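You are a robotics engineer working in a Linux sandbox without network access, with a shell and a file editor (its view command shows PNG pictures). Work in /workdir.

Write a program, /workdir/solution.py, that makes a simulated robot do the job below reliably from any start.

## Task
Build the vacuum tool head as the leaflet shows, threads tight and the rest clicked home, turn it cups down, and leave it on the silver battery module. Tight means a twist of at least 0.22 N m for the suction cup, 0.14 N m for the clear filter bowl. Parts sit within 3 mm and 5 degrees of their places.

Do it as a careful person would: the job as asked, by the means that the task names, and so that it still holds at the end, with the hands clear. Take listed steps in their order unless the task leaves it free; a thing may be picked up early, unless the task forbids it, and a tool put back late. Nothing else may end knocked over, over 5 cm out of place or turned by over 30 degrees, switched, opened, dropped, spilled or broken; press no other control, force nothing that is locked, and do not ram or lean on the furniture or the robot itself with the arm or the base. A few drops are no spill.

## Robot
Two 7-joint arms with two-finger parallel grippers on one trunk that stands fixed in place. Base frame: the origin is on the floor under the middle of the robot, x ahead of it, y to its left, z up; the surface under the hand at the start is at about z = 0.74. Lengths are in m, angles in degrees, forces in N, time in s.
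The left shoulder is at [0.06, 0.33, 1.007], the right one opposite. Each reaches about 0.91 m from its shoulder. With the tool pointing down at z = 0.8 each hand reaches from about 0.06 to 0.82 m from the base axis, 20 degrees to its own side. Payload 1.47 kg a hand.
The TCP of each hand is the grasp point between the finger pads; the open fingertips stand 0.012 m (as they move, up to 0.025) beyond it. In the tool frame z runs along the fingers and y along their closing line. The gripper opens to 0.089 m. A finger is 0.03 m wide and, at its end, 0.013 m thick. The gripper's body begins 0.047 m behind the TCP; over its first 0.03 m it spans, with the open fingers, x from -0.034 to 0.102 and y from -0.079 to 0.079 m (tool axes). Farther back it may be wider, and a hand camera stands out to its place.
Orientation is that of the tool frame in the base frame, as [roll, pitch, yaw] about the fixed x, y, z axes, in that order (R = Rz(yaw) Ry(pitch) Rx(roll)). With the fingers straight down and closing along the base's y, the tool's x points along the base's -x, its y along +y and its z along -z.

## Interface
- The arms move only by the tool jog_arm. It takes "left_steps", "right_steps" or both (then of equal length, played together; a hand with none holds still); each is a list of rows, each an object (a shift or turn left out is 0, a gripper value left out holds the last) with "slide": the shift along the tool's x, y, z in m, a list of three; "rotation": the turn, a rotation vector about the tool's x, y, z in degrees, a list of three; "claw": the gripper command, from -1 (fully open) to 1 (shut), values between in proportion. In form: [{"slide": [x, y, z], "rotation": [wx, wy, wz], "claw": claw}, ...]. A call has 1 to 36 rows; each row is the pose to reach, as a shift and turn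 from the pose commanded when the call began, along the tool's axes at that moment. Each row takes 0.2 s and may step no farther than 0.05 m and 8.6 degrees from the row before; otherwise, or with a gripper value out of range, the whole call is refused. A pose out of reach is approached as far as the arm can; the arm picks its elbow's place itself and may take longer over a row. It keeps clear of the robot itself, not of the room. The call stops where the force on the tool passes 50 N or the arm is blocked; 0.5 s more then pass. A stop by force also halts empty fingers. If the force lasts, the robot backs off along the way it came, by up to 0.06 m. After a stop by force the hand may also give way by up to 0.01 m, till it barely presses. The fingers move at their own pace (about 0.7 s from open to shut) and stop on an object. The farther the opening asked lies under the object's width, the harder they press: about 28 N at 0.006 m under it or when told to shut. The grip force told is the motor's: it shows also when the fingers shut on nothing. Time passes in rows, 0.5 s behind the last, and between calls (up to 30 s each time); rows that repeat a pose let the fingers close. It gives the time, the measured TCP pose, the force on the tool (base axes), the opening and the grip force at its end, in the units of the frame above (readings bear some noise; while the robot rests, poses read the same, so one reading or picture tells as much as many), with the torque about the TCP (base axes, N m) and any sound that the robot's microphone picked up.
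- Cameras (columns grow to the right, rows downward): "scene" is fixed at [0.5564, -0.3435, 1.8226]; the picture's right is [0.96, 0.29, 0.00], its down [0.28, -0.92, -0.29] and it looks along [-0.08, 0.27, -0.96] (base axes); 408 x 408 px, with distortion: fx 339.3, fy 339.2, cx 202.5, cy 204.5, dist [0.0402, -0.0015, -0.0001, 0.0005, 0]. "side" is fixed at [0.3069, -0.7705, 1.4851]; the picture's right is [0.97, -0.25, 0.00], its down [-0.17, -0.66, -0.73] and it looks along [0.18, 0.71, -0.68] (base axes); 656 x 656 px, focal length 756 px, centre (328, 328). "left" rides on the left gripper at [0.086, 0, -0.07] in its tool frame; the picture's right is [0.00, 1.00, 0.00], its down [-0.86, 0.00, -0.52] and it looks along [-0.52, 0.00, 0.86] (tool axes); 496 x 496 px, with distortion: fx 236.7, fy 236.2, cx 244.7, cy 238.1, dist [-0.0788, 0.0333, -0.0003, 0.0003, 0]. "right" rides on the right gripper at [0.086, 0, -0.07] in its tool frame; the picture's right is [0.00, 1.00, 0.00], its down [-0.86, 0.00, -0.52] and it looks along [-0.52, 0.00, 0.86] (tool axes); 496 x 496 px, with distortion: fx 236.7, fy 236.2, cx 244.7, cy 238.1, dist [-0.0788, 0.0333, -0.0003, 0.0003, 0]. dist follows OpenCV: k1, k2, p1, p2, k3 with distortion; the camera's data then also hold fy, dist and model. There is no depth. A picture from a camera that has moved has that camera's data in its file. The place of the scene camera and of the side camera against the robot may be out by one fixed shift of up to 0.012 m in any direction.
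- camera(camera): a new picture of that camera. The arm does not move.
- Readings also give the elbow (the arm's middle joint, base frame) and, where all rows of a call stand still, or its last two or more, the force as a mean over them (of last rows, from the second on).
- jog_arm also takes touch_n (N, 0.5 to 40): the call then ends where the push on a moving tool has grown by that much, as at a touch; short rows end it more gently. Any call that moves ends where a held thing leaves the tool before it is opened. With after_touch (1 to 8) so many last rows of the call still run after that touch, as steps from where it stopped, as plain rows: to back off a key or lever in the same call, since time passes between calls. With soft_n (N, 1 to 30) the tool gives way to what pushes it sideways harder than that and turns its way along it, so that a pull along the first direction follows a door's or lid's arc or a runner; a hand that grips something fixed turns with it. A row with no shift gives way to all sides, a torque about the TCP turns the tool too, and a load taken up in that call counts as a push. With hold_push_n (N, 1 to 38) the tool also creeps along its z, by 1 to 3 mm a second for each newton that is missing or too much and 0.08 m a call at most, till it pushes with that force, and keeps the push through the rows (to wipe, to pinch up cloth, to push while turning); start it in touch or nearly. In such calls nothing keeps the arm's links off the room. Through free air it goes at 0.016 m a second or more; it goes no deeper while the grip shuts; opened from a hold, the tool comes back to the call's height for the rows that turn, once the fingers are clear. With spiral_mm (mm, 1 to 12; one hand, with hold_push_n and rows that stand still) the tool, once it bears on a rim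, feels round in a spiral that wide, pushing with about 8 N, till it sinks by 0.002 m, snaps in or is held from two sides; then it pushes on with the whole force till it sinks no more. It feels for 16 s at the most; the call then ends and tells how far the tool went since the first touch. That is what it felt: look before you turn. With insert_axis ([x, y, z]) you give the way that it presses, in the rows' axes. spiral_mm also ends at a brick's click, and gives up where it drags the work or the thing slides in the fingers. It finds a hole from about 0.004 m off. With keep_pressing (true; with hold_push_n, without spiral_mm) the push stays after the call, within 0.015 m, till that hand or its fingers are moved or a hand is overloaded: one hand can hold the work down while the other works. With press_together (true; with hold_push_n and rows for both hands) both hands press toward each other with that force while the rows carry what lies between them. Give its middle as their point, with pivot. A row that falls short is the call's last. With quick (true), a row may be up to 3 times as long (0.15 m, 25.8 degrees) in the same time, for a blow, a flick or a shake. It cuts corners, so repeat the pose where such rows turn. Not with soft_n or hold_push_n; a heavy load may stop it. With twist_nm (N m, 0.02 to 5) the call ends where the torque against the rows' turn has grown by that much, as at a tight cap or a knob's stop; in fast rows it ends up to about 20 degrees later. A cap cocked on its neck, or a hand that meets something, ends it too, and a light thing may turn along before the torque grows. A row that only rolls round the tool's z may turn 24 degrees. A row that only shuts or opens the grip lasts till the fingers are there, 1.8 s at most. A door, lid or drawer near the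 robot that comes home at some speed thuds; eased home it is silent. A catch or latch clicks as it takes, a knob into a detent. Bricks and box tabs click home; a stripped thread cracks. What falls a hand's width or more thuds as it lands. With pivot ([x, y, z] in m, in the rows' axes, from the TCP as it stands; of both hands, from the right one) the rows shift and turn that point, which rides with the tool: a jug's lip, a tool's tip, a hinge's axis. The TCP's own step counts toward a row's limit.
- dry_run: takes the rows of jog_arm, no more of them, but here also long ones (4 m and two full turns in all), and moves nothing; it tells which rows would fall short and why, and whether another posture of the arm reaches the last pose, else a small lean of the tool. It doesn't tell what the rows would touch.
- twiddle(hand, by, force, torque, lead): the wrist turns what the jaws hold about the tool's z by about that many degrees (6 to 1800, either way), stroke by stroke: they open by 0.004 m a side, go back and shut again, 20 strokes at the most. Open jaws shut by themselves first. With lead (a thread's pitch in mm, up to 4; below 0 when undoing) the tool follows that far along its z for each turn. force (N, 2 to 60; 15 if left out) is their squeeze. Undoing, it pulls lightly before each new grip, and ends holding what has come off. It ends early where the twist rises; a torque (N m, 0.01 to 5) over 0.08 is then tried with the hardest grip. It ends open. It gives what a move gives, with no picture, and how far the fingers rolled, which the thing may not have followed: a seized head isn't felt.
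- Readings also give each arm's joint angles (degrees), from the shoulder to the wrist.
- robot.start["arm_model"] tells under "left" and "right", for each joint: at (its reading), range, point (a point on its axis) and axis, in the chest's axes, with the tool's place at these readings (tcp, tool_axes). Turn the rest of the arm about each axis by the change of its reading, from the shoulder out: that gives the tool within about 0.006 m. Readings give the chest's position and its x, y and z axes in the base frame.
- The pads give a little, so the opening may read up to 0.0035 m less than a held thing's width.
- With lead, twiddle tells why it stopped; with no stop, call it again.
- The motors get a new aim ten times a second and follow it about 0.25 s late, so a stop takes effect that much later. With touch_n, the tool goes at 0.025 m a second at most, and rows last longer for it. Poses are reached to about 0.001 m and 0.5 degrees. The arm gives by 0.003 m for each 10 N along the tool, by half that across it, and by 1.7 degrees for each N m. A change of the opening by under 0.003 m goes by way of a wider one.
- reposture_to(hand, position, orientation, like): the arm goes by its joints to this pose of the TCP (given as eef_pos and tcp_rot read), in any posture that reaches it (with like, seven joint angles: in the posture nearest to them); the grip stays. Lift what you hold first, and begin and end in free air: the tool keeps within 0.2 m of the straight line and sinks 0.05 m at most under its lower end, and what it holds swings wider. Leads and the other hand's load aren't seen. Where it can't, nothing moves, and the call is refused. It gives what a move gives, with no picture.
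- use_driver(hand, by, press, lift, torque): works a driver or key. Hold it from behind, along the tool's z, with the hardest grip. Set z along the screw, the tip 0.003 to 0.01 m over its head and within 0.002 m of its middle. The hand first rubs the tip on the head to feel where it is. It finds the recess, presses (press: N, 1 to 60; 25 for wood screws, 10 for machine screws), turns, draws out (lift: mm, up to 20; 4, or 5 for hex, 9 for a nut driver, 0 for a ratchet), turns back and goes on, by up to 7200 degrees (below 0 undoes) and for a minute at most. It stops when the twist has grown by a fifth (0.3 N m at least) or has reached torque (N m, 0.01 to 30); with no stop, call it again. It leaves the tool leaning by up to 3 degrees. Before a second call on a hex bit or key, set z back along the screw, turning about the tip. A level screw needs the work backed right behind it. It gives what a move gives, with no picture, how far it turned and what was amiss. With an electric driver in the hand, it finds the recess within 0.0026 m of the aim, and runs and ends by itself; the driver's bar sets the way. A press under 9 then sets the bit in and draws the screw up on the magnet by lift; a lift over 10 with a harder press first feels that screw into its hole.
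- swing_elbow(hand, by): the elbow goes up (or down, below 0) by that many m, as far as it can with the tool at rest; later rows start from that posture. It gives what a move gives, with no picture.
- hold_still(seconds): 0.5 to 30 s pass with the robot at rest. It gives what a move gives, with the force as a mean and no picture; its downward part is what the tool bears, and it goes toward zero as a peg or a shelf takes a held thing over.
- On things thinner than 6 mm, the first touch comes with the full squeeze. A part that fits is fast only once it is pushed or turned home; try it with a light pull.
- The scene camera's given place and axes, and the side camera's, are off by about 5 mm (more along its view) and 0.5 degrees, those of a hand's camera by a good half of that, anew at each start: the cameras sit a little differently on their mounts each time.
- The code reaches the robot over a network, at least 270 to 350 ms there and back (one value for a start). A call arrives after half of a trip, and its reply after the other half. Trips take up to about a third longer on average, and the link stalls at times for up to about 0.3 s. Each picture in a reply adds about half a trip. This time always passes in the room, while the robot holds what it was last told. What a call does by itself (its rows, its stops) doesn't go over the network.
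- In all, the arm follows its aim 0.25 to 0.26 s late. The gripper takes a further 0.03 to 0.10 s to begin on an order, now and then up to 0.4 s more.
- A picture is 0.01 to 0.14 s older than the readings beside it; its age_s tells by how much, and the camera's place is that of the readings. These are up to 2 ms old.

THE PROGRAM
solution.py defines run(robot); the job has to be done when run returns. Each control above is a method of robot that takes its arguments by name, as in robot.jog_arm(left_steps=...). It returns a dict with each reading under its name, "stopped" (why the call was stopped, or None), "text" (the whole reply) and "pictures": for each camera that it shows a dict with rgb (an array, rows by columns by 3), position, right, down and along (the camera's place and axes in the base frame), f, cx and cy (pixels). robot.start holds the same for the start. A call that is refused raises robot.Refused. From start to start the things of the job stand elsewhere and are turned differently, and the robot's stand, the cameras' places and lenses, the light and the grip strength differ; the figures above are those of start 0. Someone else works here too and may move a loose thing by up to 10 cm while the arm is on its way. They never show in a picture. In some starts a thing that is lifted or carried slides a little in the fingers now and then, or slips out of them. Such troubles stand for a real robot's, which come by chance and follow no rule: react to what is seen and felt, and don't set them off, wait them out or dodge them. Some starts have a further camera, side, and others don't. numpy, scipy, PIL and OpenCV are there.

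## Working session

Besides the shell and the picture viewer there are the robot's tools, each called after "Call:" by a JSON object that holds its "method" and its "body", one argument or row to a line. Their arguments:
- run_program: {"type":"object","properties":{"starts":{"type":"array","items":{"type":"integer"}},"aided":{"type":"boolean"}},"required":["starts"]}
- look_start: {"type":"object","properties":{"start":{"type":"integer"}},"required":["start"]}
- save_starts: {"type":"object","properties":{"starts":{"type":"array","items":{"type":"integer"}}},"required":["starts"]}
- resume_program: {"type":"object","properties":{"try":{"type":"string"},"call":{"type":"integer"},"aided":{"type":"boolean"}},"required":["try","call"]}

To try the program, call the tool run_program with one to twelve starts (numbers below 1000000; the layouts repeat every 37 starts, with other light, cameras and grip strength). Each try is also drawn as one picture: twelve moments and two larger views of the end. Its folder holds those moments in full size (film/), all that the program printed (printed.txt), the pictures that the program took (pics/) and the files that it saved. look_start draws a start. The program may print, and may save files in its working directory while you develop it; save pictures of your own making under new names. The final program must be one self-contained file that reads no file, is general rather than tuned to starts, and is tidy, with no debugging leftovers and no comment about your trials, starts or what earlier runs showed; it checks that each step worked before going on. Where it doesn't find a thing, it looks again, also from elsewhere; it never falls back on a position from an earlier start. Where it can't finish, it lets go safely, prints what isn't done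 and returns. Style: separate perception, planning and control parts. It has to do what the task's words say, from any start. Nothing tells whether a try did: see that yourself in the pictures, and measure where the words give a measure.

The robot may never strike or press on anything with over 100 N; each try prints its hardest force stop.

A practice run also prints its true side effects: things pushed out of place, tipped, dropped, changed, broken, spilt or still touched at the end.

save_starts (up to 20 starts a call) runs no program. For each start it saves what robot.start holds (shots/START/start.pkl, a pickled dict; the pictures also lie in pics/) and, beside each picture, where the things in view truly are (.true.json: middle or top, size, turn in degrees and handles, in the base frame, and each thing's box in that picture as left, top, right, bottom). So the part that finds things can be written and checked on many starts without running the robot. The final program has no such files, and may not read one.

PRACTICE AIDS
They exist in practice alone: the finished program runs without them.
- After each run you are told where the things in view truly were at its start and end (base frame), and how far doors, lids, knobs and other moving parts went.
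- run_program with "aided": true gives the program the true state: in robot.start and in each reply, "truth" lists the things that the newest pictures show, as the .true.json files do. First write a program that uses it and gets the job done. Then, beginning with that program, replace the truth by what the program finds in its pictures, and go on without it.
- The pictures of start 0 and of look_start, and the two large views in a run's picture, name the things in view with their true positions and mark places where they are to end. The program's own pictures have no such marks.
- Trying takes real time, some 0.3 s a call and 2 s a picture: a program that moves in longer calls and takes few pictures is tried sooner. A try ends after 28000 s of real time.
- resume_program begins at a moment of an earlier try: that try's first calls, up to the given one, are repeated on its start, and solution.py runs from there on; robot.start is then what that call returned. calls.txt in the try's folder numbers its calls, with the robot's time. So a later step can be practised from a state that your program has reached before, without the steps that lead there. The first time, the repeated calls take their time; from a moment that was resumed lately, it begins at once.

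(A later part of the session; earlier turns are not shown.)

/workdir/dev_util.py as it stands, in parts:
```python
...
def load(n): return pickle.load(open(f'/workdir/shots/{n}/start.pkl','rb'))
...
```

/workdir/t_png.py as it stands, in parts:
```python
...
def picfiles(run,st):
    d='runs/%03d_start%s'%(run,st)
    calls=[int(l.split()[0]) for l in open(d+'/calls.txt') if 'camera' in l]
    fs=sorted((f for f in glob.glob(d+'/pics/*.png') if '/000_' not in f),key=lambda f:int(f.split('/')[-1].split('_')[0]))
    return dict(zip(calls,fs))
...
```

```bash
cd /workdir && cat src/d_planning.py; cat e10_body.py e10_main.py; cat dsp.py; cat t_png.py; cat build.sh; ls runs | tail -40
```

```text
# ======================================================================================
# Planning
# ======================================================================================

ARM_LENGTH, WRIST_LENGTH, WRIST_OFFSET, FOREARM_RADIUS = 0.649, 0.247, 0.076, 0.06
SWINGS = np.arange(-150, 151, 10)   # how far the camera may turn from pointing away from the shoulder
TRAVEL_Z = BENCH_Z + 0.17
HOVER = 0.05
SLIDE = 0.02                                # how far a part may slide down in the fingers
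CARRY_Z = BENCH_Z + 0.045 + SLIDE           # the underside of a carried part stays over any other loose part
HANDOVER_Z = BENCH_Z + 0.25
PICK_PLAY, RELEASE_PLAY = 0.016, 0.012      # how much wider than a part the fingers open
TIGHT_PLAY, BRUSH = 0.006, 0.003            # in a tight spot they open less, and may brush past things
PAD_INSET = 0.008                           # from the fingertips to where the pads should bear


# -------------------------------------------------------------------- reach and room

def spare_reach(shoulder, pose):
    """How much farther the arm could stretch at this tool pose."""
    axis, outward = pose.R[:, 2], pose.p - shoulder
    wrist = pose.p - WRIST_LENGTH * axis - WRIST_OFFSET * unit(outward - axis * (outward @ axis))
    return ARM_LENGTH - float(np.linalg.norm(wrist - shoulder))


def overhead(pose):
    return pose.shifted(UP * max(TRAVEL_Z - pose.p[2], 0))


def in_reach(shoulder, pose, spare=0.01):
    """Whether the arm reaches the pose and the travelling height over it, without folding up."""
    return (min(spare_reach(shoulder, pose), spare_reach(shoulder, overhead(pose))) > spare
            and apart(pose.p - WRIST_LENGTH * pose.R[:, 2], shoulder) > 0.19)


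def drawn_in(shoulder, pose):
    """The pose, drawn toward the shoulder as far as the arm needs."""
    return pose.shifted(unit((shoulder - pose.p) * [1, 1, 0]) * 1.1 * max(0.005 - spare_reach(shoulder, pose), 0))


@lru_cache
def hand_points(opening):
    solids = gripper_solids(opening)
    return np.concatenate([solid.filled(0.007 if index < 4 else 0.016) for index, solid in enumerate(solids)])


def forearm_points(shoulder, tool):
    """Points inside the wrist and the near half of the forearm, which bulge along the wrist's hinge."""
    axis = tool.R[:, 2]
    along = unit(tool.p - WRIST_LENGTH * axis - shoulder - UP * 0.2)
    hinge = unit(np.cross(along, axis))
    wrist = tool.p - WRIST_LENGTH * axis - WRIST_OFFSET * np.cross(axis, hinge)
    return np.array([wrist - along * back + hinge * side for back, side in product((0, 0.07, 0.14), (-0.06, 0, 0.06))])


def gap(points, obstacles, limit):
    """The least distance, up to the limit, between the points and the obstacles."""
    least = limit
    for body in obstacles:
        near = points[((points > body.corners.min(0) - limit) & (points < body.corners.max(0) + limit)).all(1)]
        least = min(least, body.distance(near).min()) if len(near) else least
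    return least


def clearance(hand, tool, opening, obstacles, load=None):
    """The least distance, up to 20 mm, between the obstacles and the arm with its load at this tool pose."""
    points = tool(hand_points(opening))
    points = points if load is None else np.r_[points, load.body.corners]
    forearm = gap(forearm_points(hand.shoulder, tool), obstacles, FOREARM_RADIUS + 0.02) - FOREARM_RADIUS
    return min(points[:, 2].min() - BENCH_Z + 0.01, gap(points, obstacles, 0.02), forearm)


def yaws_at(hand, point):
    return heading(point - hand.shoulder) + SWINGS


def effort(hand, pose, opening, obstacles, least_room=MM):
    """What a tool pose costs: more if it is turned, tilted or tight, and without end if it will not do."""
    swing = abs(hand.swing_of(pose))
    if swing > SWINGS[-1] + 5 or not in_reach(hand.shoulder, pose):
        return np.inf
    room = clearance(hand, pose, opening, obstacles)
    tilt = np.degrees(np.arccos(np.clip(-pose.R[2, 2], -1, 1)))
    return swing / 400 + tilt / 40 + 1.5 * max(1 - room / 0.012, 0) ** 2 if room > least_room else np.inf


@dataclass
class Approach:
    """A tool pose at which a hand can get at the work."""
    hand: object
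    pose: Pose
    cost: float

    def resembles(self, other):
        change = self.pose.change_to(other.pose)
        return self.hand is other.hand and np.linalg.norm(change[:3]) < 0.02 and np.linalg.norm(change[3:]) < 0.6


def approaches(hand, poses, opening, obstacles, least_room=MM):
    return [Approach(hand, pose, effort(hand, pose, opening, obstacles, least_room)) for pose in poses]


def skimming(route, grip, obstacles):
    """The route lowered till hand and part pass just over the things, so that a part that slips does not fall far."""
    def is_free(tool):
        return clearance(grip.hand, tool, grip.width, obstacles, grip.part_at(tool.shifted(-UP * SLIDE / 2))) > 0.015

    sinks = []
    for pose in route:
        depths = np.arange(grip.part_at(pose).lowest - CARRY_Z, 0, -0.01)
        sinks.append(next((depth for depth in depths if is_free(pose.shifted(-UP * depth))), 0))
    rows_apart = np.abs(np.subtract.outer(range(len(route)), range(len(route))))
    sinks = (sinks + 0.025 * np.maximum(rows_apart - 1, 0)).min(1)
    return [pose.shifted(-UP * sink) for pose, sink in zip(route, sinks)]


def free_spots(bench, obstacles, near, wanted_room):
    """Places on the bench with room around them, the roomy ones near the given point first."""
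    spots = Grid.points(BENCH_Z)[::5, ::5][(bench.bare & (bench.margins > 0.05))[::5, ::5]]
    room = np.min([body.distance(spots + UP * 0.02) for body in obstacles], axis=0)
    cost = np.linalg.norm(spots - near, axis=1) + 4 * np.maximum(wanted_room - np.minimum(room, bench.margin(spots)), 0)
    return [spots[index] for index in np.argsort(cost) if room[index] > 0.035]


def stud_reach(frame, hands):
    """The spare reach of the nearer arm over the frame's farthest stud."""
    poses = [overhead(tool_pose(frame(np.array([x, y, 0]) * MM), 0)) for x, y in STUDS]
    return min(max(spare_reach(hand.shoulder, pose) for hand in hands) for pose in poses)


def handier_place(frame, hands, bench, obstacles):
    """The nearest pose that the frame can be slid to where all studs are well in reach; None if there is none."""
    underside = frame(FRAME[0].filled(0.01))
    shifts = [np.array([x, y, 0]) * 0.01 for x, y in product(range(-12, 1), range(-12, 13))]
    for shift in sorted(shifts, key=np.linalg.norm):
        swept = np.concatenate([underside + shift * share for share in (0.33, 0.67, 1)])
        if (stud_reach(frame.shifted(shift), hands) > 0.04 and bench.margin(underside + shift).min() > 0.01
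                and min(body.distance(swept).min() for body in obstacles) > 0.02):
            return frame.shifted(shift)
    return None


def handover_point(bench):
    """A point in front of the robot that is well over the bench."""
    points = np.array([(x, 0.05, HANDOVER_Z) for x in np.arange(0.42, 0.59, 0.02)])
    return points[np.minimum(bench.margin(points), 0.16).argmax()]


# -------------------------------------------------------------------- picking

@dataclass
class Pick(Approach):
    """A grasp of a part that is so wide there. The footing is the plane that it will be put down on."""
    opening: float
    part: Part
    width: float
    footing: Pose


def fingers_around(hand, poses, width, obstacles):
    """What it costs to get the fingers around something at these poses, and their opening for it."""
    for surcharge, (play, room) in enumerate(((PICK_PLAY, MM), (TIGHT_PLAY, MM), (TIGHT_PLAY, -BRUSH))):
        cost = max(effort(hand, pose, width + play, obstacles, room) for pose in poses)
        if cost < np.inf:
            break
    return cost + 2 * surcharge, width + play


def grasp_pose(kind, foot, yaw, tilt=0.0):
    """The tool pose that holds an upright part, its lowest finger corner staying over the part's foot."""
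    cos, sin = np.cos(np.radians(tilt)), abs(np.sin(np.radians(tilt)))
    height = foot[2] + PAD_INSET * cos + max(kind.grip, 0.004 + FINGER_HALF_WIDTH * sin)
    pads = tool_pose((foot[0], foot[1], height), yaw, tilt)
    return pads.shifted(-pads.R[:, 2] * (fingertip(kind.width) - PAD_INSET))


def upright_picks(part, hand, obstacles, tilts):
    kind, foot = part.kind, part.pose.p
    for tilt, yaw in product(tilts, yaws_at(hand, foot)):
        pose = grasp_pose(kind, foot, yaw, tilt)
        cost, opening = fingers_around(hand, [pose], kind.width, obstacles)
        yield Pick(hand, pose, cost + apart(hand.pose.p, foot), opening, part, kind.width, Pose(foot, turn("z", yaw)))


def fallen_pick(part, hand, obstacles, axes, up, aside=0.0):
    """The grasp with these tool axes, for putting the part down with the direction up turned upward."""
    kind, (across, closing, along) = part.kind, axes.T
    waist = part.pose(UP * kind.height * 0.75) if kind is CUP and not part.inverted else part.middle
    span = (part.body.corners - waist) @ closing
    waist, width = waist + closing * (span.max() + span.min()) / 2, round(np.ptp(span), 3)
    tips = waist + along * PAD_INSET + np.cross(closing, UP) * aside
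    foot = (part.body.corners @ up).min()
    for direction, floor in ((UP, max(part.ground.level + 0.002, waist[2] - 0.012)), (up, foot + 0.002)):
        lowest = tips @ direction - FINGER_HALF_WIDTH * abs(across @ direction)
        tips = tips + direction * max(floor - lowest, 0)
    pose = Pose(tips - along * fingertip(width), axes)
    footing = Pose(part.middle + up * (foot - part.middle @ up), np.c_[np.cross(up, closing), -closing, up])
    cost, opening = fingers_around(hand, [pose, pose.shifted(UP * 0.012)], width, obstacles)
    return Pick(hand, pose, cost + abs(aside) * 40 + apart(hand.shoulder, waist), opening, part, width, footing)


def righting_picks(part, hand, obstacles):
    """Grasps that lean so far over a lying part that the hand can stand it up; one that is
    upside down they turn onto its side."""
    axis = part.pose.R[:, 2]
    for yaw in yaws_at(hand, part.middle)[::3] if part.inverted else [heading(-axis)]:
        up = -turn("z", yaw)[:, 0] if part.inverted else axis
        axes = tool_pose(part.middle, yaw, min(15 + np.degrees(np.arccos(up[2])) / 2, 65)).R
        pick = fallen_pick(part, hand, obstacles, axes, up)
        if abs(hand.swing_of(pick.pose)) < 70 and pick.cost < 3:
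            yield pick


def shifting_picks(part, hand, obstacles):
    """Grasps for moving a fallen part, as it lies, to a better place: across its axis or by its ends."""
    axis = part.pose.R[:, 2]
    yaws = heading(axis) + np.arange(0, 360, 90 if abs(axis[2]) < 0.35 else 180)
    for yaw, tilt, aside in product(yaws_at(hand, part.middle)[::2] if part.inverted else yaws,
                                    (-20, 0, 20, 40), (-0.009, 0, 0.009)):
        yield fallen_pick(part, hand, obstacles, tool_pose(part.middle, yaw, tilt).R, UP, aside)


# -------------------------------------------------------------------- turning

def longest_arc(free):
    """The longest run of SWINGS that are free, as (highest, lowest); tightening goes from the first to the second."""
    best, first = (0, 0), None
    for swing, is_free in zip(SWINGS, free):
        first = (swing if first is None else first) if is_free else None
        if is_free and swing - first > best[0] - best[1]:
            best = (swing, first)
    return best


def turning_poses(hand, part, obstacles):
    """The hand's poses around the part at each of the SWINGS, and which of them are free."""
    poses = [grasp_pose(part.kind, part.pose.p, yaw) for yaw in yaws_at(hand, part.pose.p)]
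    free = [clearance(hand, pose, part.kind.width + RELEASE_PLAY, obstacles) > 0.003 for pose in poses]
    return poses, np.array(free) & in_reach(hand.shoulder, poses[0], 0.002)


@dataclass
class Stroke(Approach):
    """A hand at the start of its arc around a part."""
    arc: tuple


def stroke(hand, part, free):
    """The longest stroke through the free swings; the shorter it is, the more it costs."""
    arc = longest_arc(free)
    pose = grasp_pose(part.kind, part.pose.p, heading(part.pose.p - hand.shoulder) + arc[0])
    return Stroke(hand, pose, -min(arc[0] - arc[1], 170) / 100 if arc[0] - arc[1] >= 40 else np.inf, arc)


def lone_strokes(part, hands, obstacles):
    for hand in hands:
        way = stroke(hand, part, turning_poses(hand, part, obstacles)[1])
        way.cost += 2 * apart(hand.pose.p, part.pose.p)
        yield way


def arms_apart(one, pose, other, other_pose):
    """The least horizontal distance between the lines from two wrists to their shoulders."""
    shares = np.linspace(0, 1, 20)[:, None]
    a, b = (((tool.p - WRIST_LENGTH * tool.R[:, 2]) * (1 - shares) + hand.shoulder * shares)[:, :2]
            for hand, tool in ((one, pose), (other, other_pose)))
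    return np.linalg.norm(a[:, None] - b, axis=2).min()


@dataclass
class Hold(Approach):
    """A hand on a part of the frame, and the stroke that this leaves to the other hand."""
    stroke: Stroke


def holds(part, anchors, hands, obstacles):
    """The ways to hold one of the anchors while the other hand turns the part."""
    for turner, holder in (hands, hands[::-1]):
        poses, free = turning_poses(turner, part, obstacles)
        swept = np.concatenate([pose(hand_points(part.kind.width + RELEASE_PLAY)[::3]) for pose in poses])
        for anchor, tilt, swing in product(anchors if free.any() else (), (0, 25, 40, 55), range(-90, 91, 30)):
            opening = anchor.kind.width + PICK_PLAY
            pose = grasp_pose(anchor.kind, anchor.pose.p, heading(anchor.pose.p - holder.shoulder) + swing, tilt)
            between = arms_apart(turner, poses[0], holder, pose)
            possible = between > 0.15 and in_reach(holder.shoulder, pose, 0.015)
            room = clearance(holder, pose, opening, obstacles) if possible else 0
            if room > 0.004:
                between_hands = Body(gripper_solids(opening), pose).distance(swept).reshape(len(poses), -1).min(1)
                turning = stroke(turner, part, free & (between_hands > 0.03))
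                cost = turning.cost - 4 * min(between, 0.25) - 50 * min(room, 0.007) + abs(swing) / 400 + tilt / 200
                yield Hold(holder, pose, cost, turning)



def dropper(robot, job, plan, seed):
    rng = np.random.default_rng(seed); now = [None]
    def let_fall(where):
        hand = job.grip.hand; note('DROP', job.grip.kind.name, where, job.grip.pose.p * 1000)
        hand.set_opening(min(job.grip.width + 0.02, FULL_OPENING)); robot.hold_still(seconds=1); hand.set_opening(0 if job.grip.kind in KINDS else FULL_OPENING)
        raise Setback('the held thing left the tool (on purpose)')
    def hook(seat, where):
        hand = job.grip.hand
        if seat is None:
            if where in plan: plan.remove(where); let_fall(where)
            for p in plan:
                if where == 'lifted' and job.grip.kind is HEAD_BY_BOWL and isinstance(p, int):
                    plan.remove(p); up = tool_pose(handover_point(job.scene.bench), 0); s = Pose(up.p, turn('x', -p) @ up.R)
                    hand.carry(up.shifted(-up.R @ job.grip.held.p * [1, 1, 0])); hand.carry(s.shifted(-s.R @ job.grip.held.p * [1, 1, p / 90])); let_fall(p)
            return
        key = (job.scene.seats.index(seat), where)
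        if key in plan:
            plan.remove(key)
            hand.move(hand.aim.shifted(np.r_[rng.normal(0, 0.004 if where == 'hover' else 0.0007, 2), 0]))
            let_fall(where)
    job.hook = hook
    fetch, bring = job.fetch, job.bring
    def fetching(seat):
        now[0] = None; fetch(seat); now[0] = seat
    def bringing(goal):
        key = now[0] and (job.scene.seats.index(now[0]), 'way')
        if key in plan:
            plan.remove(key); hand = job.grip.hand
            route = skimming(hand.route(goal), job.grip, job.scene.obstacles()); hand.rise(route[0].p[2] - hand.aim.p[2])
            hand.follow(route[:1 + int(rng.uniform(0, 0.9) * len(route))])
            hand.move(hand.aim @ Pose((0, 0, 0), turn('y', rng.choice([-1, 1]) * rng.uniform(5, 14))))
            let_fall('way')
        bring(goal)
    job.fetch, job.bring = fetching, bringing
def finish(robot, job):
    for stage in (job.do, job.leave):
        try:
            stage()
        except Setback as reason:
            print(f"Giving up, as {reason}.")
    print("Not done: " + "; ".join(job.undone()) + "." if job.undone() else "The head is built and stands on the module.")
def experiment(robot):
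    s = layout(robot); job = Job(robot)
    plans = {3: [(0, 'way'), (2, 'way'), (4, 'way'), (10, 'way'), 'turned'], 5: [(1, 'way'), (3, 'way'), (6, 'way'), (11, 'way'), 'sideways'],
             7: [(0, 'hover'), (2, 'mouth'), (5, 'hover'), (7, 'mouth'), 'lifted'], 8: [(1, 'mouth'), (3, 'mouth'), (6, 'hover'), (12, 'mouth'), 'sideways'],
             0: ['lifted', 45], 2: ['sideways'], 4: ['turned', 'turned'], 12: [60], 14: [30, 'sideways']}
    dropper(robot, job, plans.get(s, []), s)
    finish(robot, job)
"""Views from the pics folder of an unaided run."""
import json,pickle,os
import core
from core import *
from t_png import picfiles
from dev_util import *
np.set_printoptions(precision=2, suppress=True, linewidth=200)
def picture(f):
    p=json.load(open(f[:-3]+'json')); p['rgb']=cv2.imread(f)[...,::-1].copy(); return p
class Run:
    def __init__(s,run,st):
        s.F=picfiles(run,st); s.M={'left':Mount(),'right':Mount()}; s.calls=list(s.F)
        f='runs/%03d_start%s/scene.pkl'%(run,st); s.scene=sc=Scene()
        wide=[s.view(n) for n in s.calls[:5]]
        if not os.path.exists(f):
            frame=search_frame(wide,sc.assembly_at)
            for h,ns in (('left',s.calls[5:8]),('right',s.calls[8:11])):
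                far=min((v for v in wide if v.mount is s.M[h]),key=lambda v:apart(v.pose.p,frame.p))
                frame=calibrate([s.view(n) for n in ns]+[far],sc.assembly_at,frame).pose
            pickle.dump([(p.p,p.R) for p in (s.M['left'].pose,s.M['right'].pose,frame,search_module(wide))],open(f,'wb'))
        s.M['left'].pose,s.M['right'].pose,sc.frame,sc.module=[Pose(*x) for x in pickle.load(open(f,'rb'))]
        sc.bench=Bench(wide); sc.leaflet=search_leaflet(wide,sc.bench.bare,sc.fixtures)
    def view(s,n,opening=0.089):
        p=picture(s.F[n]); b=bench_colour(p['rgb'])
        return View(p,s.M['left' if 'left' in s.F[n] else 'right'],BENCH_RGB if b is None else b,opening)
PAL=np.array([[255,0,255],[70,105,105],[0,0,0],[128,128,128],[255,255,255],[200,200,255],[255,0,0],[255,140,0],[255,255,0],[0,0,255],[0,80,0]],np.uint8)
import sys,glob
from dev_util import *
# usage: RUN START n1 n2 ... [full]   (call numbers as in calls.txt)
def picfiles(run,st):
    d='runs/%03d_start%s'%(run,st)
    calls=[int(l.split()[0]) for l in open(d+'/calls.txt') if 'camera' in l]
    fs=sorted((f for f in glob.glob(d+'/pics/*.png') if '/000_' not in f),key=lambda f:int(f.split('/')[-1].split('_')[0]))
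    return dict(zip(calls,fs))
if __name__=='__main__':
  full='full' in sys.argv; ims=[]; F=picfiles(int(sys.argv[1]),sys.argv[2])
  for n in [a for a in sys.argv[3:] if a.isdigit()]:
    im=cv2.imread(F[int(n)])[...,::-1]
    im=im.copy() if full else cv2.resize(im[150:350,145:345],None,fx=2,fy=2,interpolation=cv2.INTER_CUBIC)
    im=gam(im,0.8); cv2.putText(im,n,(5,20),0,.7,(255,255,0),2); ims.append(im)
  save('v/a.png',grid(ims,min(3 if full else 4,len(ims))))
#!/bin/bash
# build.sh [experiment file]: src -> core.py (no DEV lines); solution.py = src + experiment + dev harness
cd /workdir; cat src/[a-g]_*.py > _dev.py; grep -v '# DEV$' _dev.py > core.py; cat _dev.py $1 devtail.py > solution.py; python3 -m py_compile solution.py
025_start60
025_start61
025_start62
025_start63
026_start64
026_start65
026_start66
026_start67
026_start68
026_start69
026_start71
026_start72
026_start73
026_start76
026_start79
026_start93
027_start64
027_start65
027_start66
027_start67
027_start68
027_start69
027_start71
027_start72
027_start73
027_start76
027_start79
027_start93
028_start120
028_start121
028_start122
028_start123
028_start124
028_start125
028_start126
028_start127
028_start128
028_start129
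028_start131
028_start133
```

```bash
cd /workdir && cat devtail.py; cat ds.py; cat layouts.py | cut -c1-200 | head -12; python - <<'E'
import json,glob
f=sorted(glob.glob('shots/0/pics/*scene*.true.json'))[0]
d=json.load(open(f))
d=d if isinstance(d,list) else d.get('things',d)
for t in d: print(str(t)[:260])
E
sed -n 300,328p src/g_job.py | cut -c1-140
```

```text
# ---- development harness
import pickle as _pickle, time as _time, traceback as _tb, sys as _sys
np.set_printoptions(precision=2, suppress=True, linewidth=200)
class _Proxy:
    def __init__(s, robot):
        s._r = robot; s.start = robot.start; s.log = [('start', {}, robot.start)]; s.Refused = robot.Refused; s.out = open('trace.txt', 'w'); s.n = 0
    def __getattr__(s, name):
        def f(**kw):
            who = [fr.name for fr in _tb.extract_stack()[:-1] if fr.name not in ('call', 'play', 'follow', 'experiment', 'f', 'run', '<module>', '_run_code', '_run_module_as_main', '_main', 'attempt', 'do', 'build')]
            r = getattr(s._r, name)(**kw)
            if name != 'dry_run': s.n += 1
            s.log.append((name, kw, r))
            h = kw.get('hand') or kw.get('camera') or ('left' if 'left_steps' in kw else 'right')
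            txt = '%d %s %s %s %s' % (s.n, h[0], name, '>'.join(who[-3:]), {k: v for k, v in kw.items() if k not in ('hand', 'camera', 'left_steps', 'right_steps', 'position', 'orientation', 'like')} or '')
            if name == 'dry_run':
                if 'short' in r['text']: s.note('dry', r['text'][:200])
                return r
            if h + '_eef_pos' in r:
                ex = [l[:230] for l in r['text'].split('\n') if not l.startswith(('clock', 'left_', 'right_', 'chest', 'left j', 'right j', 'stops so', 'stopped in'))]
                txt += ' t=%.0f p%s r%s F%s T%s o%.1f g%.0f %s' % (r['clock'], np.array(r[h + '_eef_pos']) * 1000, r[h + '_tcp_rot'], np.round(r.get(h + '_mean force', r[h + '_wrist_force']), 1), r[h + '_wrist_torque'], r[h + '_opening'] * 1000, r[h + '_grip_force'], ' | '.join(ex) + ' ' + str(r['stopped'] or '')[:70])
            s.out.write(txt + '\n'); s.out.flush()
            return r
        return f
    def note(s, *a):
        t = '   # ' + ' '.join(str(x) for x in a); s.out.write(t + '\n'); s.out.flush()
    def dump(s):
        _pickle.dump(s.log, open('log.pkl', 'wb'))
_main = globals().get('experiment') or run
def run(robot):
    global note
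    p = _Proxy(robot); note = p.note
    try: _main(p)
    finally:
        p.dump(); print('cpu %.0f' % _time.process_time())
def tr(robot,*names,near=None,fallen=False):
    r=next((x[2] for x in robot.log[::-1] if 'truth' in x[2]),{}); out=[]
    for t in r.get('truth',[]):
        if fallen and not (t.get('tilt') or 'frame' in t['name']): continue
        if any(n in t['name'] for n in names) and (near is None or apart(t.get('centre',t.get('top')),near)<0.13): out.append('%s %s y%s t%s %s'%(t['name'].split()[-1],t.get('centre'),t['yaw'],t.get('tilt'),t.get('foot_top_z')))
    note(*out)
"""looks(run) -> list of dict(start,n,hand,who,view,truth,kind,notes)"""
import pickle,glob,re,os,numpy as np
import core
from core import *
from replay import Replay
np.set_printoptions(precision=2, suppress=True, linewidth=200)
def mounts(d):
    f=d+'/mounts.pkl'
    if not os.path.exists(f):
        import importlib
        j=(importlib.import_module('core3') if int(d[5:8])<=21 else importlib.import_module("core4") if int(d[5:8])==22 else importlib.import_module("core5") if int(d[5:8])==23 else importlib.import_module("core6") if int(d[5:8])==25 else importlib.import_module("core7") if int(d[5:8])==26 else core).Job(Replay(d)); j.survey()
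        pickle.dump({h.name:(h.mount.pose.p,h.mount.pose.R) for h in j.hands},open(f,'wb'))
    return {k:Mount(Pose(*v)) for k,v in pickle.load(open(f,'rb')).items()}
def looks(run,starts=None,want=''):
    for d in sorted(glob.glob('runs/%03d_start*'%run)):
        st=int(d.split('start')[-1])
        if starts and st not in starts: continue
        M=mounts(d); L=[x for x in pickle.load(open(d+'/log.pkl','rb')) if x[0]!='dry_run']
        lines=[l for l in open(d+'/trace.txt').read().split('\n') if ' dry_run ' not in l]; kind=None; bal={'left':BENCH_RGB,'right':BENCH_RGB}; last=L[0][2]
        for i,l in enumerate(lines):
            if '# TAKE' in l: kind=[k for k in KINDS if k.name in l][0]
            m=re.match(r'(\d+) (\w) (\w+) (\S+)',l)
            if not m: continue
            n=int(m[1]); r=L[n][2]
            if m[3]!='camera': last=r; continue
            h=L[n][1]['camera']
            if h not in M: continue
            pic=r['pictures'][h]; b=bench_colour(pic['rgb']); bal[h]=bal[h] if b is None else b
            if want not in m[4]: continue
            notes=[]
            for l2 in lines[i+1:]:
                if '#' not in l2: break
                notes.append(l2.strip())
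            yield dict(start=st,n=n,hand=h,who=m[4],view=View(pic,M[h],bal[h],last[h+'_opening']),truth=r.get('truth',[]),kind=kind,notes=notes,last=last,pic=pic)
LAYOUTS = {0: (490, -20, -90.0), 1: (473, -18, -93.0), 2: (387, 23, -92.0), 3: (528, 1, -97.0), 4: (404, 43, -84.0), 5: (478, -42, -90.0), 6: (567, 117, -139.0), 7: (434, 48, -83.0), 8: (453, 155, 95.
def layout(robot):
    c = [t for t in robot.start['truth'] if 'frame' in t['name']][0]['centre']
    return min(LAYOUTS, key=lambda s: np.hypot(LAYOUTS[s][0] - c[0] * 1000, LAYOUTS[s][1] - c[1] * 1000))
{'name': 'silver battery module', 'top': [0.56, -0.35, 0.837], 'size': [0.25, 0.15], 'yaw': -90.0}
{'name': 'tool head frame', 'centre': [0.49, -0.02, 0.778], 'size': [0.2, 0.098, 0.076], 'yaw': -90.0, 'tilt': 0, 'foot_top_z': [0.74, 0.816], 'box': [187, 169, 234, 234]}
{'name': 'red spacer', 'centre': [0.631, 0.162, 0.76], 'size': [0.02, 0.019, 0.04], 'yaw': -143.0, 'tilt': 0, 'foot_top_z': [0.74, 0.78], 'box': [262, 158, 271, 169]}
{'name': 'red spacer', 'centre': [0.498, 0.241, 0.76], 'size': [0.02, 0.019, 0.04], 'yaw': -104.0, 'tilt': 0, 'foot_top_z': [0.74, 0.78], 'box': [231, 128, 238, 138]}
{'name': 'red spacer', 'centre': [0.475, 0.125, 0.76], 'size': [0.02, 0.019, 0.04], 'yaw': 179.0, 'tilt': 0, 'foot_top_z': [0.74, 0.78], 'box': [215, 155, 222, 165]}
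{'name': 'red spacer', 'centre': [0.678, -0.097, 0.76], 'size': [0.02, 0.019, 0.04], 'yaw': -131.0, 'tilt': 0, 'foot_top_z': [0.74, 0.78], 'box': [258, 236, 266, 244]}
{'name': 'white filter', 'centre': [0.623, -0.053, 0.752], 'size': [0.018, 0.017, 0.024], 'yaw': 139.0, 'tilt': 0, 'foot_top_z': [0.74, 0.764], 'box': [245, 219, 251, 227]}
{'name': 'suction cup', 'centre': [0.437, 0.267, 0.758], 'size': [0.04, 0.04, 0.036], 'yaw': -175.0, 'tilt': 0, 'foot_top_z': [0.74, 0.776], 'box': [214, 114, 226, 128]}
{'name': 'suction cup', 'centre': [0.579, 0.222, 0.758], 'size': [0.04, 0.04, 0.036], 'yaw': -112.0, 'tilt': 0, 'foot_top_z': [0.74, 0.776], 'box': [250, 136, 263, 149]}
{'name': 'suction cup', 'centre': [0.67, 0.036, 0.758], 'size': [0.04, 0.04, 0.036], 'yaw': -37.0, 'tilt': 0, 'foot_top_z': [0.74, 0.776], 'box': [263, 193, 277, 207]}
{'name': 'suction cup', 'centre': [0.469, 0.354, 0.758], 'size': [0.04, 0.04, 0.036], 'yaw': -162.0, 'tilt': 0, 'foot_top_z': [0.74, 0.776], 'box': [230, 95, 241, 109]}
{'name': 'clear filter bowl', 'centre': [0.401, 0.088, 0.759], 'size': [0.033, 0.031, 0.038], 'yaw': -24.0, 'tilt': 0, 'foot_top_z': [0.74, 0.778], 'box': [190, 158, 200, 172]}
{'name': 'yellow ejector', 'centre': [0.574, 0.307, 0.757], 'size': [0.019, 0.018, 0.035], 'yaw': -49.0, 'tilt': 0, 'foot_top_z': [0.74, 0.775], 'box': [257, 120, 263, 128]}
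{'name': 'black silencer', 'centre': [0.586, -0.153, 0.752], 'size': [0.018, 0.017, 0.024], 'yaw': -110.0, 'tilt': 0, 'foot_top_z': [0.74, 0.764], 'box': [226, 246, 231, 253]}
{'name': 'orange tipped sensor', 'centre': [0.615, 0.114, 0.758], 'size': [0.016, 0.016, 0.036], 'yaw': -66.0, 'tilt': 0, 'foot_top_z': [0.74, 0.776], 'box': [255, 171, 262, 179]}
{'name': 'orange tipped sensor', 'centre': [0.399, -0.004, 0.758], 'size': [0.016, 0.016, 0.036], 'yaw': 128.0, 'tilt': 0, 'foot_top_z': [0.74, 0.776], 'box': [183, 185, 188, 193]}
            raise Setback(f"the {self.grip.kind.name} does not click home")

    def push_on(self, seat):
        """Puts the held part on its seat, where it rests or clicks home; gives the height of its foot."""
        hand, foot = self.grip.hand, self.scene.frame(seat.point(seat.home))
        poses = [self.grip.tool_at(foot, yaw) for yaw in yaws_at(hand, foot)]
        way = self.choose(approaches(hand, poses, seat.kind.width + RELEASE_PLAY, self.scene.obstacles()))
        if way is None:
            raise Setback(f"there is no way to the seat of the {seat.kind.name}")
        self.lower_into(seat, tool_yaw(way.pose))
        if seat.kind.clicks:
            self.click_home()
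        return seat.home

    def start_thread(self, seat):
        """Turns the held part onto its thread till a pull shows that it has caught; gives the height of its foot."""
        hand, kind, rest = self.grip.hand, seat.kind, seat.home + seat.thread
        way = self.choose(lone_strokes(self.scene.on_seat(seat, rest), [hand], self.scene.obstacles()))
        if way is None:
            raise Setback(f"there is no room to turn the {kind.name}")
        self.lower_into(seat, tool_yaw(way.pose))
        arc = way.arc[0] - way.arc[1]
        strokes = max(1, arc // 120)
        angle = min(150, arc / strokes)
        for count in range(1, strokes + 1):
            hand.roll(angle, 12, kind.pitch, hold_push_n=3)
            note('arc', way.arc, 'stroke', angle, 'height %.1f' % self.grip.height)  # DEV
            self.grip.check()
            if self.is_fast(hand):
```

```bash
cd /workdir && grep -h -A6 'DROP tool head' runs/02[2-5]_*/printed.txt | cut -c1-220 | grep -v '^--' | grep -E 'DROP|find frame|fallen|Giving' | head -50; df -h . | tail -1; du -sh runs
```

```text
/dev/vda        252G  3.0G   79G   4% /
1.4G	runs
```

```bash
cd /workdir && grep -A8 'DROP tool head' runs/02[2-5]_*/trace.txt | grep -E 'DROP|find frame|frame \[' | cut -c6-260 | head -40; python - <<'E'
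import json,glob
import numpy as np
M=[]
for s in range(37):
    f=sorted(glob.glob('shots/%d/pics/*scene*.true.json'%s))[0]
    d=json.load(open(f)); d=d if isinstance(d,list) else d.get('things',d)
    m=[t for t in d if 'module' in t['name']][0]; M.append(m['top'][:2]+[m['yaw']])
print(np.array(M).min(0),np.array(M).max(0)); print(M[:12])
E
```

```text
023_start0/trace.txt:   # DROP tool head lifted [491.34 -18.19 859.22]
023_start0/trace.txt-   # frame [0.511, -0.002, 0.778] y-95.0 t0 [0.74, 0.816]
023_start0/trace.txt:   # DROP tool head 45 [540.78  50.57 975.23]
023_start0/trace.txt-   # frame [0.468, 0.09, 0.778] y-170.0 t0 [0.74, 0.816]
023_start14/trace.txt:   # DROP tool head 30 [540.14  50.81 942.19]
023_start14/trace.txt-   # frame [0.449, -0.044, 0.79] y89.0 t86 [0.739, 0.841] spacer [0.444, 0.038, 0.824] y-88.0 t86 [0.809, 0.839] spacer [0.436, -0.126, 0.757] y103.0 t86 [0.744, 0.77] spacer [0.441, -0.126, 0.824] y-85.0 t86 [0.81, 0.839] spacer [0.
023_start2/trace.txt:   # DROP tool head sideways [479.99  49.25 990.  ]
023_start2/trace.txt-   # frame [0.479, 0.063, 0.935] y-93.0 t52 [0.832, 1.038] spacer [0.448, 0.121, 0.875] y-157.0 t52 [0.852, 0.898] spacer [0.51, 0.018, 1.006] y-2.0 t52 [0.986, 1.027] spacer [0.516, 0.12, 0.877] y-23.0 t52 [0.854, 0.9] spacer [0.442,
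023_start7/trace.txt:   # DROP tool head lifted [432.61  32.89 859.59]
023_start7/trace.txt-   # frame [0.433, 0.037, 0.778] y-83.0 t0 [0.74, 0.816]
023_start8/trace.txt:   # DROP tool head sideways [479.99  50.33 990.37]
023_start8/trace.txt-   # frame [0.472, 0.1, 0.975] y116.0 t70 [0.861, 1.09] spacer [0.519, 0.078, 1.048] y11.0 t110 [1.028, 1.067] spacer [0.454, 0.081, 1.061] y46.0 t70 [1.043, 1.079] spacer [0.492, 0.135, 0.897] y-180.0 t70 [0.878, 0.915] spacer [0.425
[  0.46  -0.4  -90.  ] [  0.61  -0.2  -90.  ]
[[0.56, -0.35, -90.0], [0.56, -0.3, -90.0], [0.51, -0.25, -90.0], [0.61, -0.3, -90.0], [0.51, -0.25, -90.0], [0.56, -0.35, -90.0], [0.56, -0.2, -90.0], [0.46, -0.3, -90.0], [0.51, -0.2, -90.0], [0.61, -0.4, -90.0], [0.46, -0.35, -90.0], [0.56, -0.3, -90.0]]
```

```bash
cd /workdir && export OMP_NUM_THREADS=1 && python t_png.py 28 123 $(python -c "
from t_png import *
print(*list(picfiles(28,123))[-6:])") full
```

```text
(no output)
```

View /workdir/v/a.png

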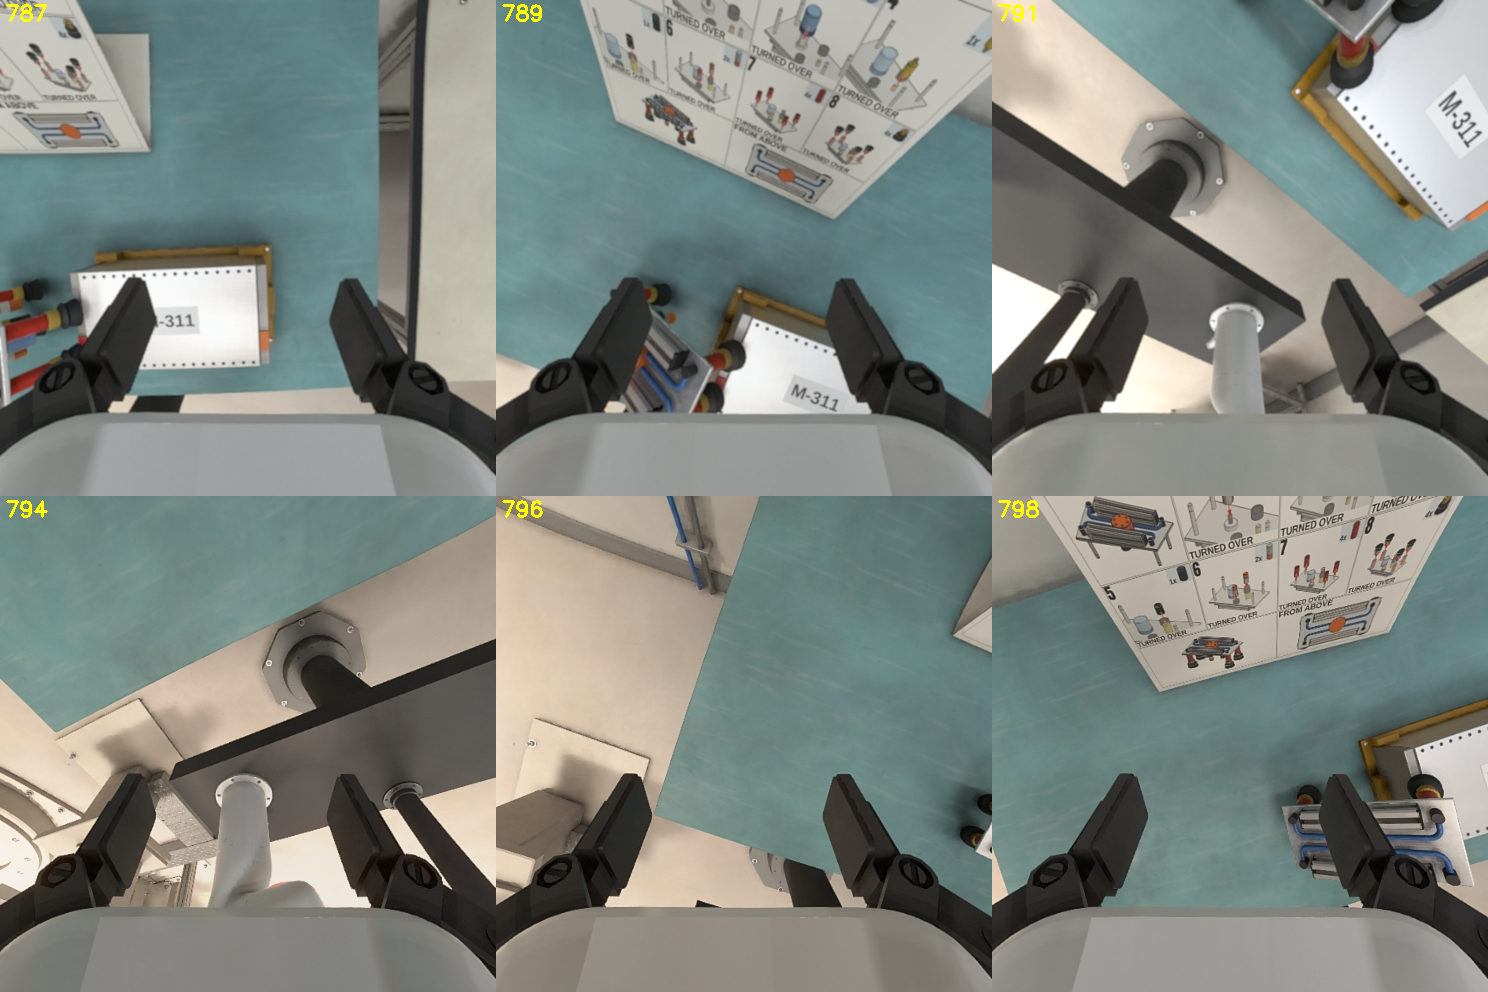

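```bash
cd /workdir && cp -r src src_core8 && cat ed.py && grep -n 'FRAME\b\|FRAME\[\|HEAD_TOP\|HEAD_BY_BOWL\|FLANGE\|cups_down' src/*.py | cut -c1-170; ls runs/023_start14 runs/023_start14/pics | head -20; grep -n -A40 'DROP tool head' runs/023_start14/trace.txt | grep -E 'camera|frame \[' | cut -c1-900 | head; ls -la runs/02[345]_*/log.pkl 2>/dev/null | head
```

```text
def sub(fn, old, new, count=1):
    p = '/workdir/src/' + fn; s = open(p).read()
    assert s.count(old) >= 1, ('missing', fn, old[:80])
    assert count != 1 or s.count(old) == 1, ('ambiguous', fn, old[:80])
    open(p, 'w').write(s.replace(old, new))
def between(fn, first, upto, new):
    """Replaces the text from first up to (not including) upto."""
    p = '/workdir/src/' + fn; s = open(p).read()
    assert s.count(first) == 1, ('first', s.count(first), first)
    a = s.index(first); b = s.index(upto, a + 1) if upto else len(s)
    open(p, 'w').write(s[:a] + new + s[b:])
A, B, C, D, E, F, G = 'a_geometry.py b_models.py c_perception.py d_planning.py e_control.py f_scene.py g_job.py'.split()
src/b_models.py:53:HEAD_BY_BOWL = Kind("tool head", BLUE, BOWL.solids, BOWL.height, BOWL.width, BOWL.grip)
src/b_models.py:54:FLANGE = Kind("tool head", ORANGE, [Round(0, 20, 21.3, colours=(ORANGE,))], 0.02, 0.044, 0.004)
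src/b_models.py:61:FRAME = ([Block((-99.5, -48.4, 20), (99.5, 48.4, 26.4), outlined=True), Block((-68, -45, 0), (68, 45, 20)),
src/b_models.py:66:HEAD_TOP = [Block((-99.5, -48.4, -26.4), (99.5, 48.4, -23), outlined=True), Round(-23, -3, 21.3, rims=(1,)),
src/c_perception.py:278:        dark = [solid.surface(np.arange(12) * np.pi / 6, np.full(12, 0.7)) for solid in FRAME[5:7]]
src/c_perception.py:298:    fits = [fit_model(views, lambda pose: [Body(HEAD_TOP, pose @ TURNED_OVER)], frame, freedom, reaches)
src/c_perception.py:308:        for _, _, place in PartFinder(views, (), Ground(level - 0.015)).patches(FLANGE):
src/d_planning.py:133:    underside = frame(FRAME[0].filled(0.01))
src/f_scene.py:17:        return [Body(FRAME, frame)] + [self.on_seat(seat, frame=frame).body for seat in self.seats if seat.height]
src/f_scene.py:43:    def cups_down(self):
src/f_scene.py:71:        found = fit.pose if fit.support > 0.55 and not self.cups_down else None
src/f_scene.py:80:        others = [Body(FRAME, self.frame)] + [self.on_seat(other).body for other in self.seats
src/f_scene.py:127:            bodies = [body for body in [Body([solid], self.frame) for solid in FRAME[2:]] + bodies[1:]
src/f_scene.py:133:        over_plate = (np.abs(self.frame.inverse()(place)) < FRAME[0].high + 0.005)[:2].all()
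src/g_job.py:106:        if scene.cups_down:
src/g_job.py:442:        self.grip = Grip(hand, HEAD_BY_BOWL, BOWL.width, hand.pose.inverse() @ scene.frame)
src/g_job.py:452:        note('SHIFT FRAME', scene.frame.p, place and place.p)  # DEV
src/g_job.py:475:        hand.grasp(FLANGE.width)
src/g_job.py:476:        self.grip = Grip(hand, FLANGE, FLANGE.width, hand.pose.inverse() @ frame)
src/g_job.py:488:        taker.carry(facing @ Pose(-UP * 0.12), FLANGE.width + 0.022)
src/g_job.py:504:        way.hand.travel(way.pose, FLANGE.width + 0.022)
src/g_job.py:523:    def cups_down_at(self, foot):
src/g_job.py:532:            if scene.cups_down:
src/g_job.py:540:        if self.grip.kind is HEAD_BY_BOWL:
src/g_job.py:544:        self.stand_head(self.cups_down_at(scene.module(UP * MODULE_HEIGHT) if hand is self.right else on_bench))
src/g_job.py:610:            self.stand_head(self.scene.frame if self.grip.kind is HEAD_BY_BOWL else self.cups_down_at(on_module))
runs/023_start14:
calls.txt
film.png
printed.txt
solution.py
trace.txt
1032-   # frame [0.449, -0.044, 0.79] y89.0 t86 [0.739, 0.841] spacer [0.444, 0.038, 0.824] y-88.0 t86 [0.809, 0.839] spacer [0.436, -0.126, 0.757] y103.0 t86 [0.744, 0.77] spacer [0.441, -0.126, 0.824] y-85.0 t86 [0.81, 0.839] spacer [0.44, 0.038, 0.756] y89.0 t86 [0.745, 0.768] filter [0.439, -0.07, 0.79] y-92.0 t93 [0.778, 0.801] cup [0.402, 0.039, 0.759] y39.0 t86 [0.737, 0.781] cup [0.403, -0.125, 0.827] y-128.0 t86 [0.804, 0.849] cup [0.406, 0.039, 0.827] y83.0 t86 [0.798, 0.855] cup [0.398, -0.125, 0.759] y-92.0 t86 [0.736, 0.782] bowl [0.44, -0.07, 0.79] y-72.0 t86 [0.77, 0.81] ejector [0.443, -0.008, 0.79] y8.0 t86 [0.78, 0.801] silencer [0.423, -0.007, 0.792] y-85.0 t86 [0.779, 0.804] sensor [0.44, -0.035, 0.753] y99.0 t86 [0.742, 0.765] sensor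 [0.444, -0.035, 0.827] y86.0 t86 [0.815, 0.839]
1035-765 r camera look_again>wide_views>look 
1037-767 r camera look_again>wide_views>look 
1040-770 l camera look_again>wide_views>look 
1042-772 l camera look_again>wide_views>look 
1046-776 l camera look_again>wide_views>look 
1049-   # frame [0.449, -0.044, 0.79] y89.0 t86 [0.739, 0.841] spacer [0.444, 0.038, 0.824] y-88.0 t86 [0.809, 0.839] spacer [0.436, -0.126, 0.757] y103.0 t86 [0.744, 0.77] spacer [0.441, -0.126, 0.824] y-85.0 t86 [0.81, 0.839] spacer [0.44, 0.038, 0.756] y89.0 t86 [0.745, 0.768] filter [0.439, -0.07, 0.79] y-92.0 t93 [0.778, 0.801] cup [0.402, 0.039, 0.759] y39.0 t86 [0.737, 0.781] cup [0.403, -0.125, 0.827] y-128.0 t86 [0.804, 0.849] cup [0.406, 0.039, 0.827] y83.0 t86 [0.798, 0.855] cup [0.398, -0.125, 0.759] y-92.0 t86 [0.736, 0.782] bowl [0.44, -0.07, 0.79] y-72.0 t86 [0.77, 0.81] ejector [0.443, -0.008, 0.79] y8.0 t86 [0.78, 0.801] silencer [0.423, -0.007, 0.792] y-85.0 t86 [0.779, 0.804] sensor [0.44, -0.035, 0.753] y99.0 t86 [0.742, 0.765] sensor [0.444, -0.035, 0.827] y86.0 t86 [0.815, 0.839]
1052-779 r camera look_again>wide_views>look 
1054-781 r camera look_again>wide_views>look 
1056-783 r camera look_again>wide_views>look 
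-rw-r--r-- 1 agent agent 18640226 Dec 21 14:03 runs/023_start4/log.pkl
-rw-r--r-- 1 agent agent  3888770 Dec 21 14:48 runs/024_start0/log.pkl
-rw-r--r-- 1 agent agent  3902203 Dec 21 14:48 runs/024_start1/log.pkl
-rw-r--r-- 1 agent agent  3895781 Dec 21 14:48 runs/024_start2/log.pkl
-rw-r--r-- 1 agent agent  3927513 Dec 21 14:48 runs/024_start3/log.pkl
-rw-r--r-- 1 agent agent  3897690 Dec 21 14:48 runs/024_start4/log.pkl
-rw-r--r-- 1 agent agent  3924866 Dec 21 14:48 runs/024_start5/log.pkl
-rw-r--r-- 1 agent agent  3914886 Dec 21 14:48 runs/024_start6/log.pkl
-rw-r--r-- 1 agent agent  3921344 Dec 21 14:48 runs/024_start7/log.pkl
-rw-r--r-- 1 agent agent  3933770 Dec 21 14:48 runs/024_start8/log.pklls: cannot access 'runs/023_start14/pics': No such file or directory
```

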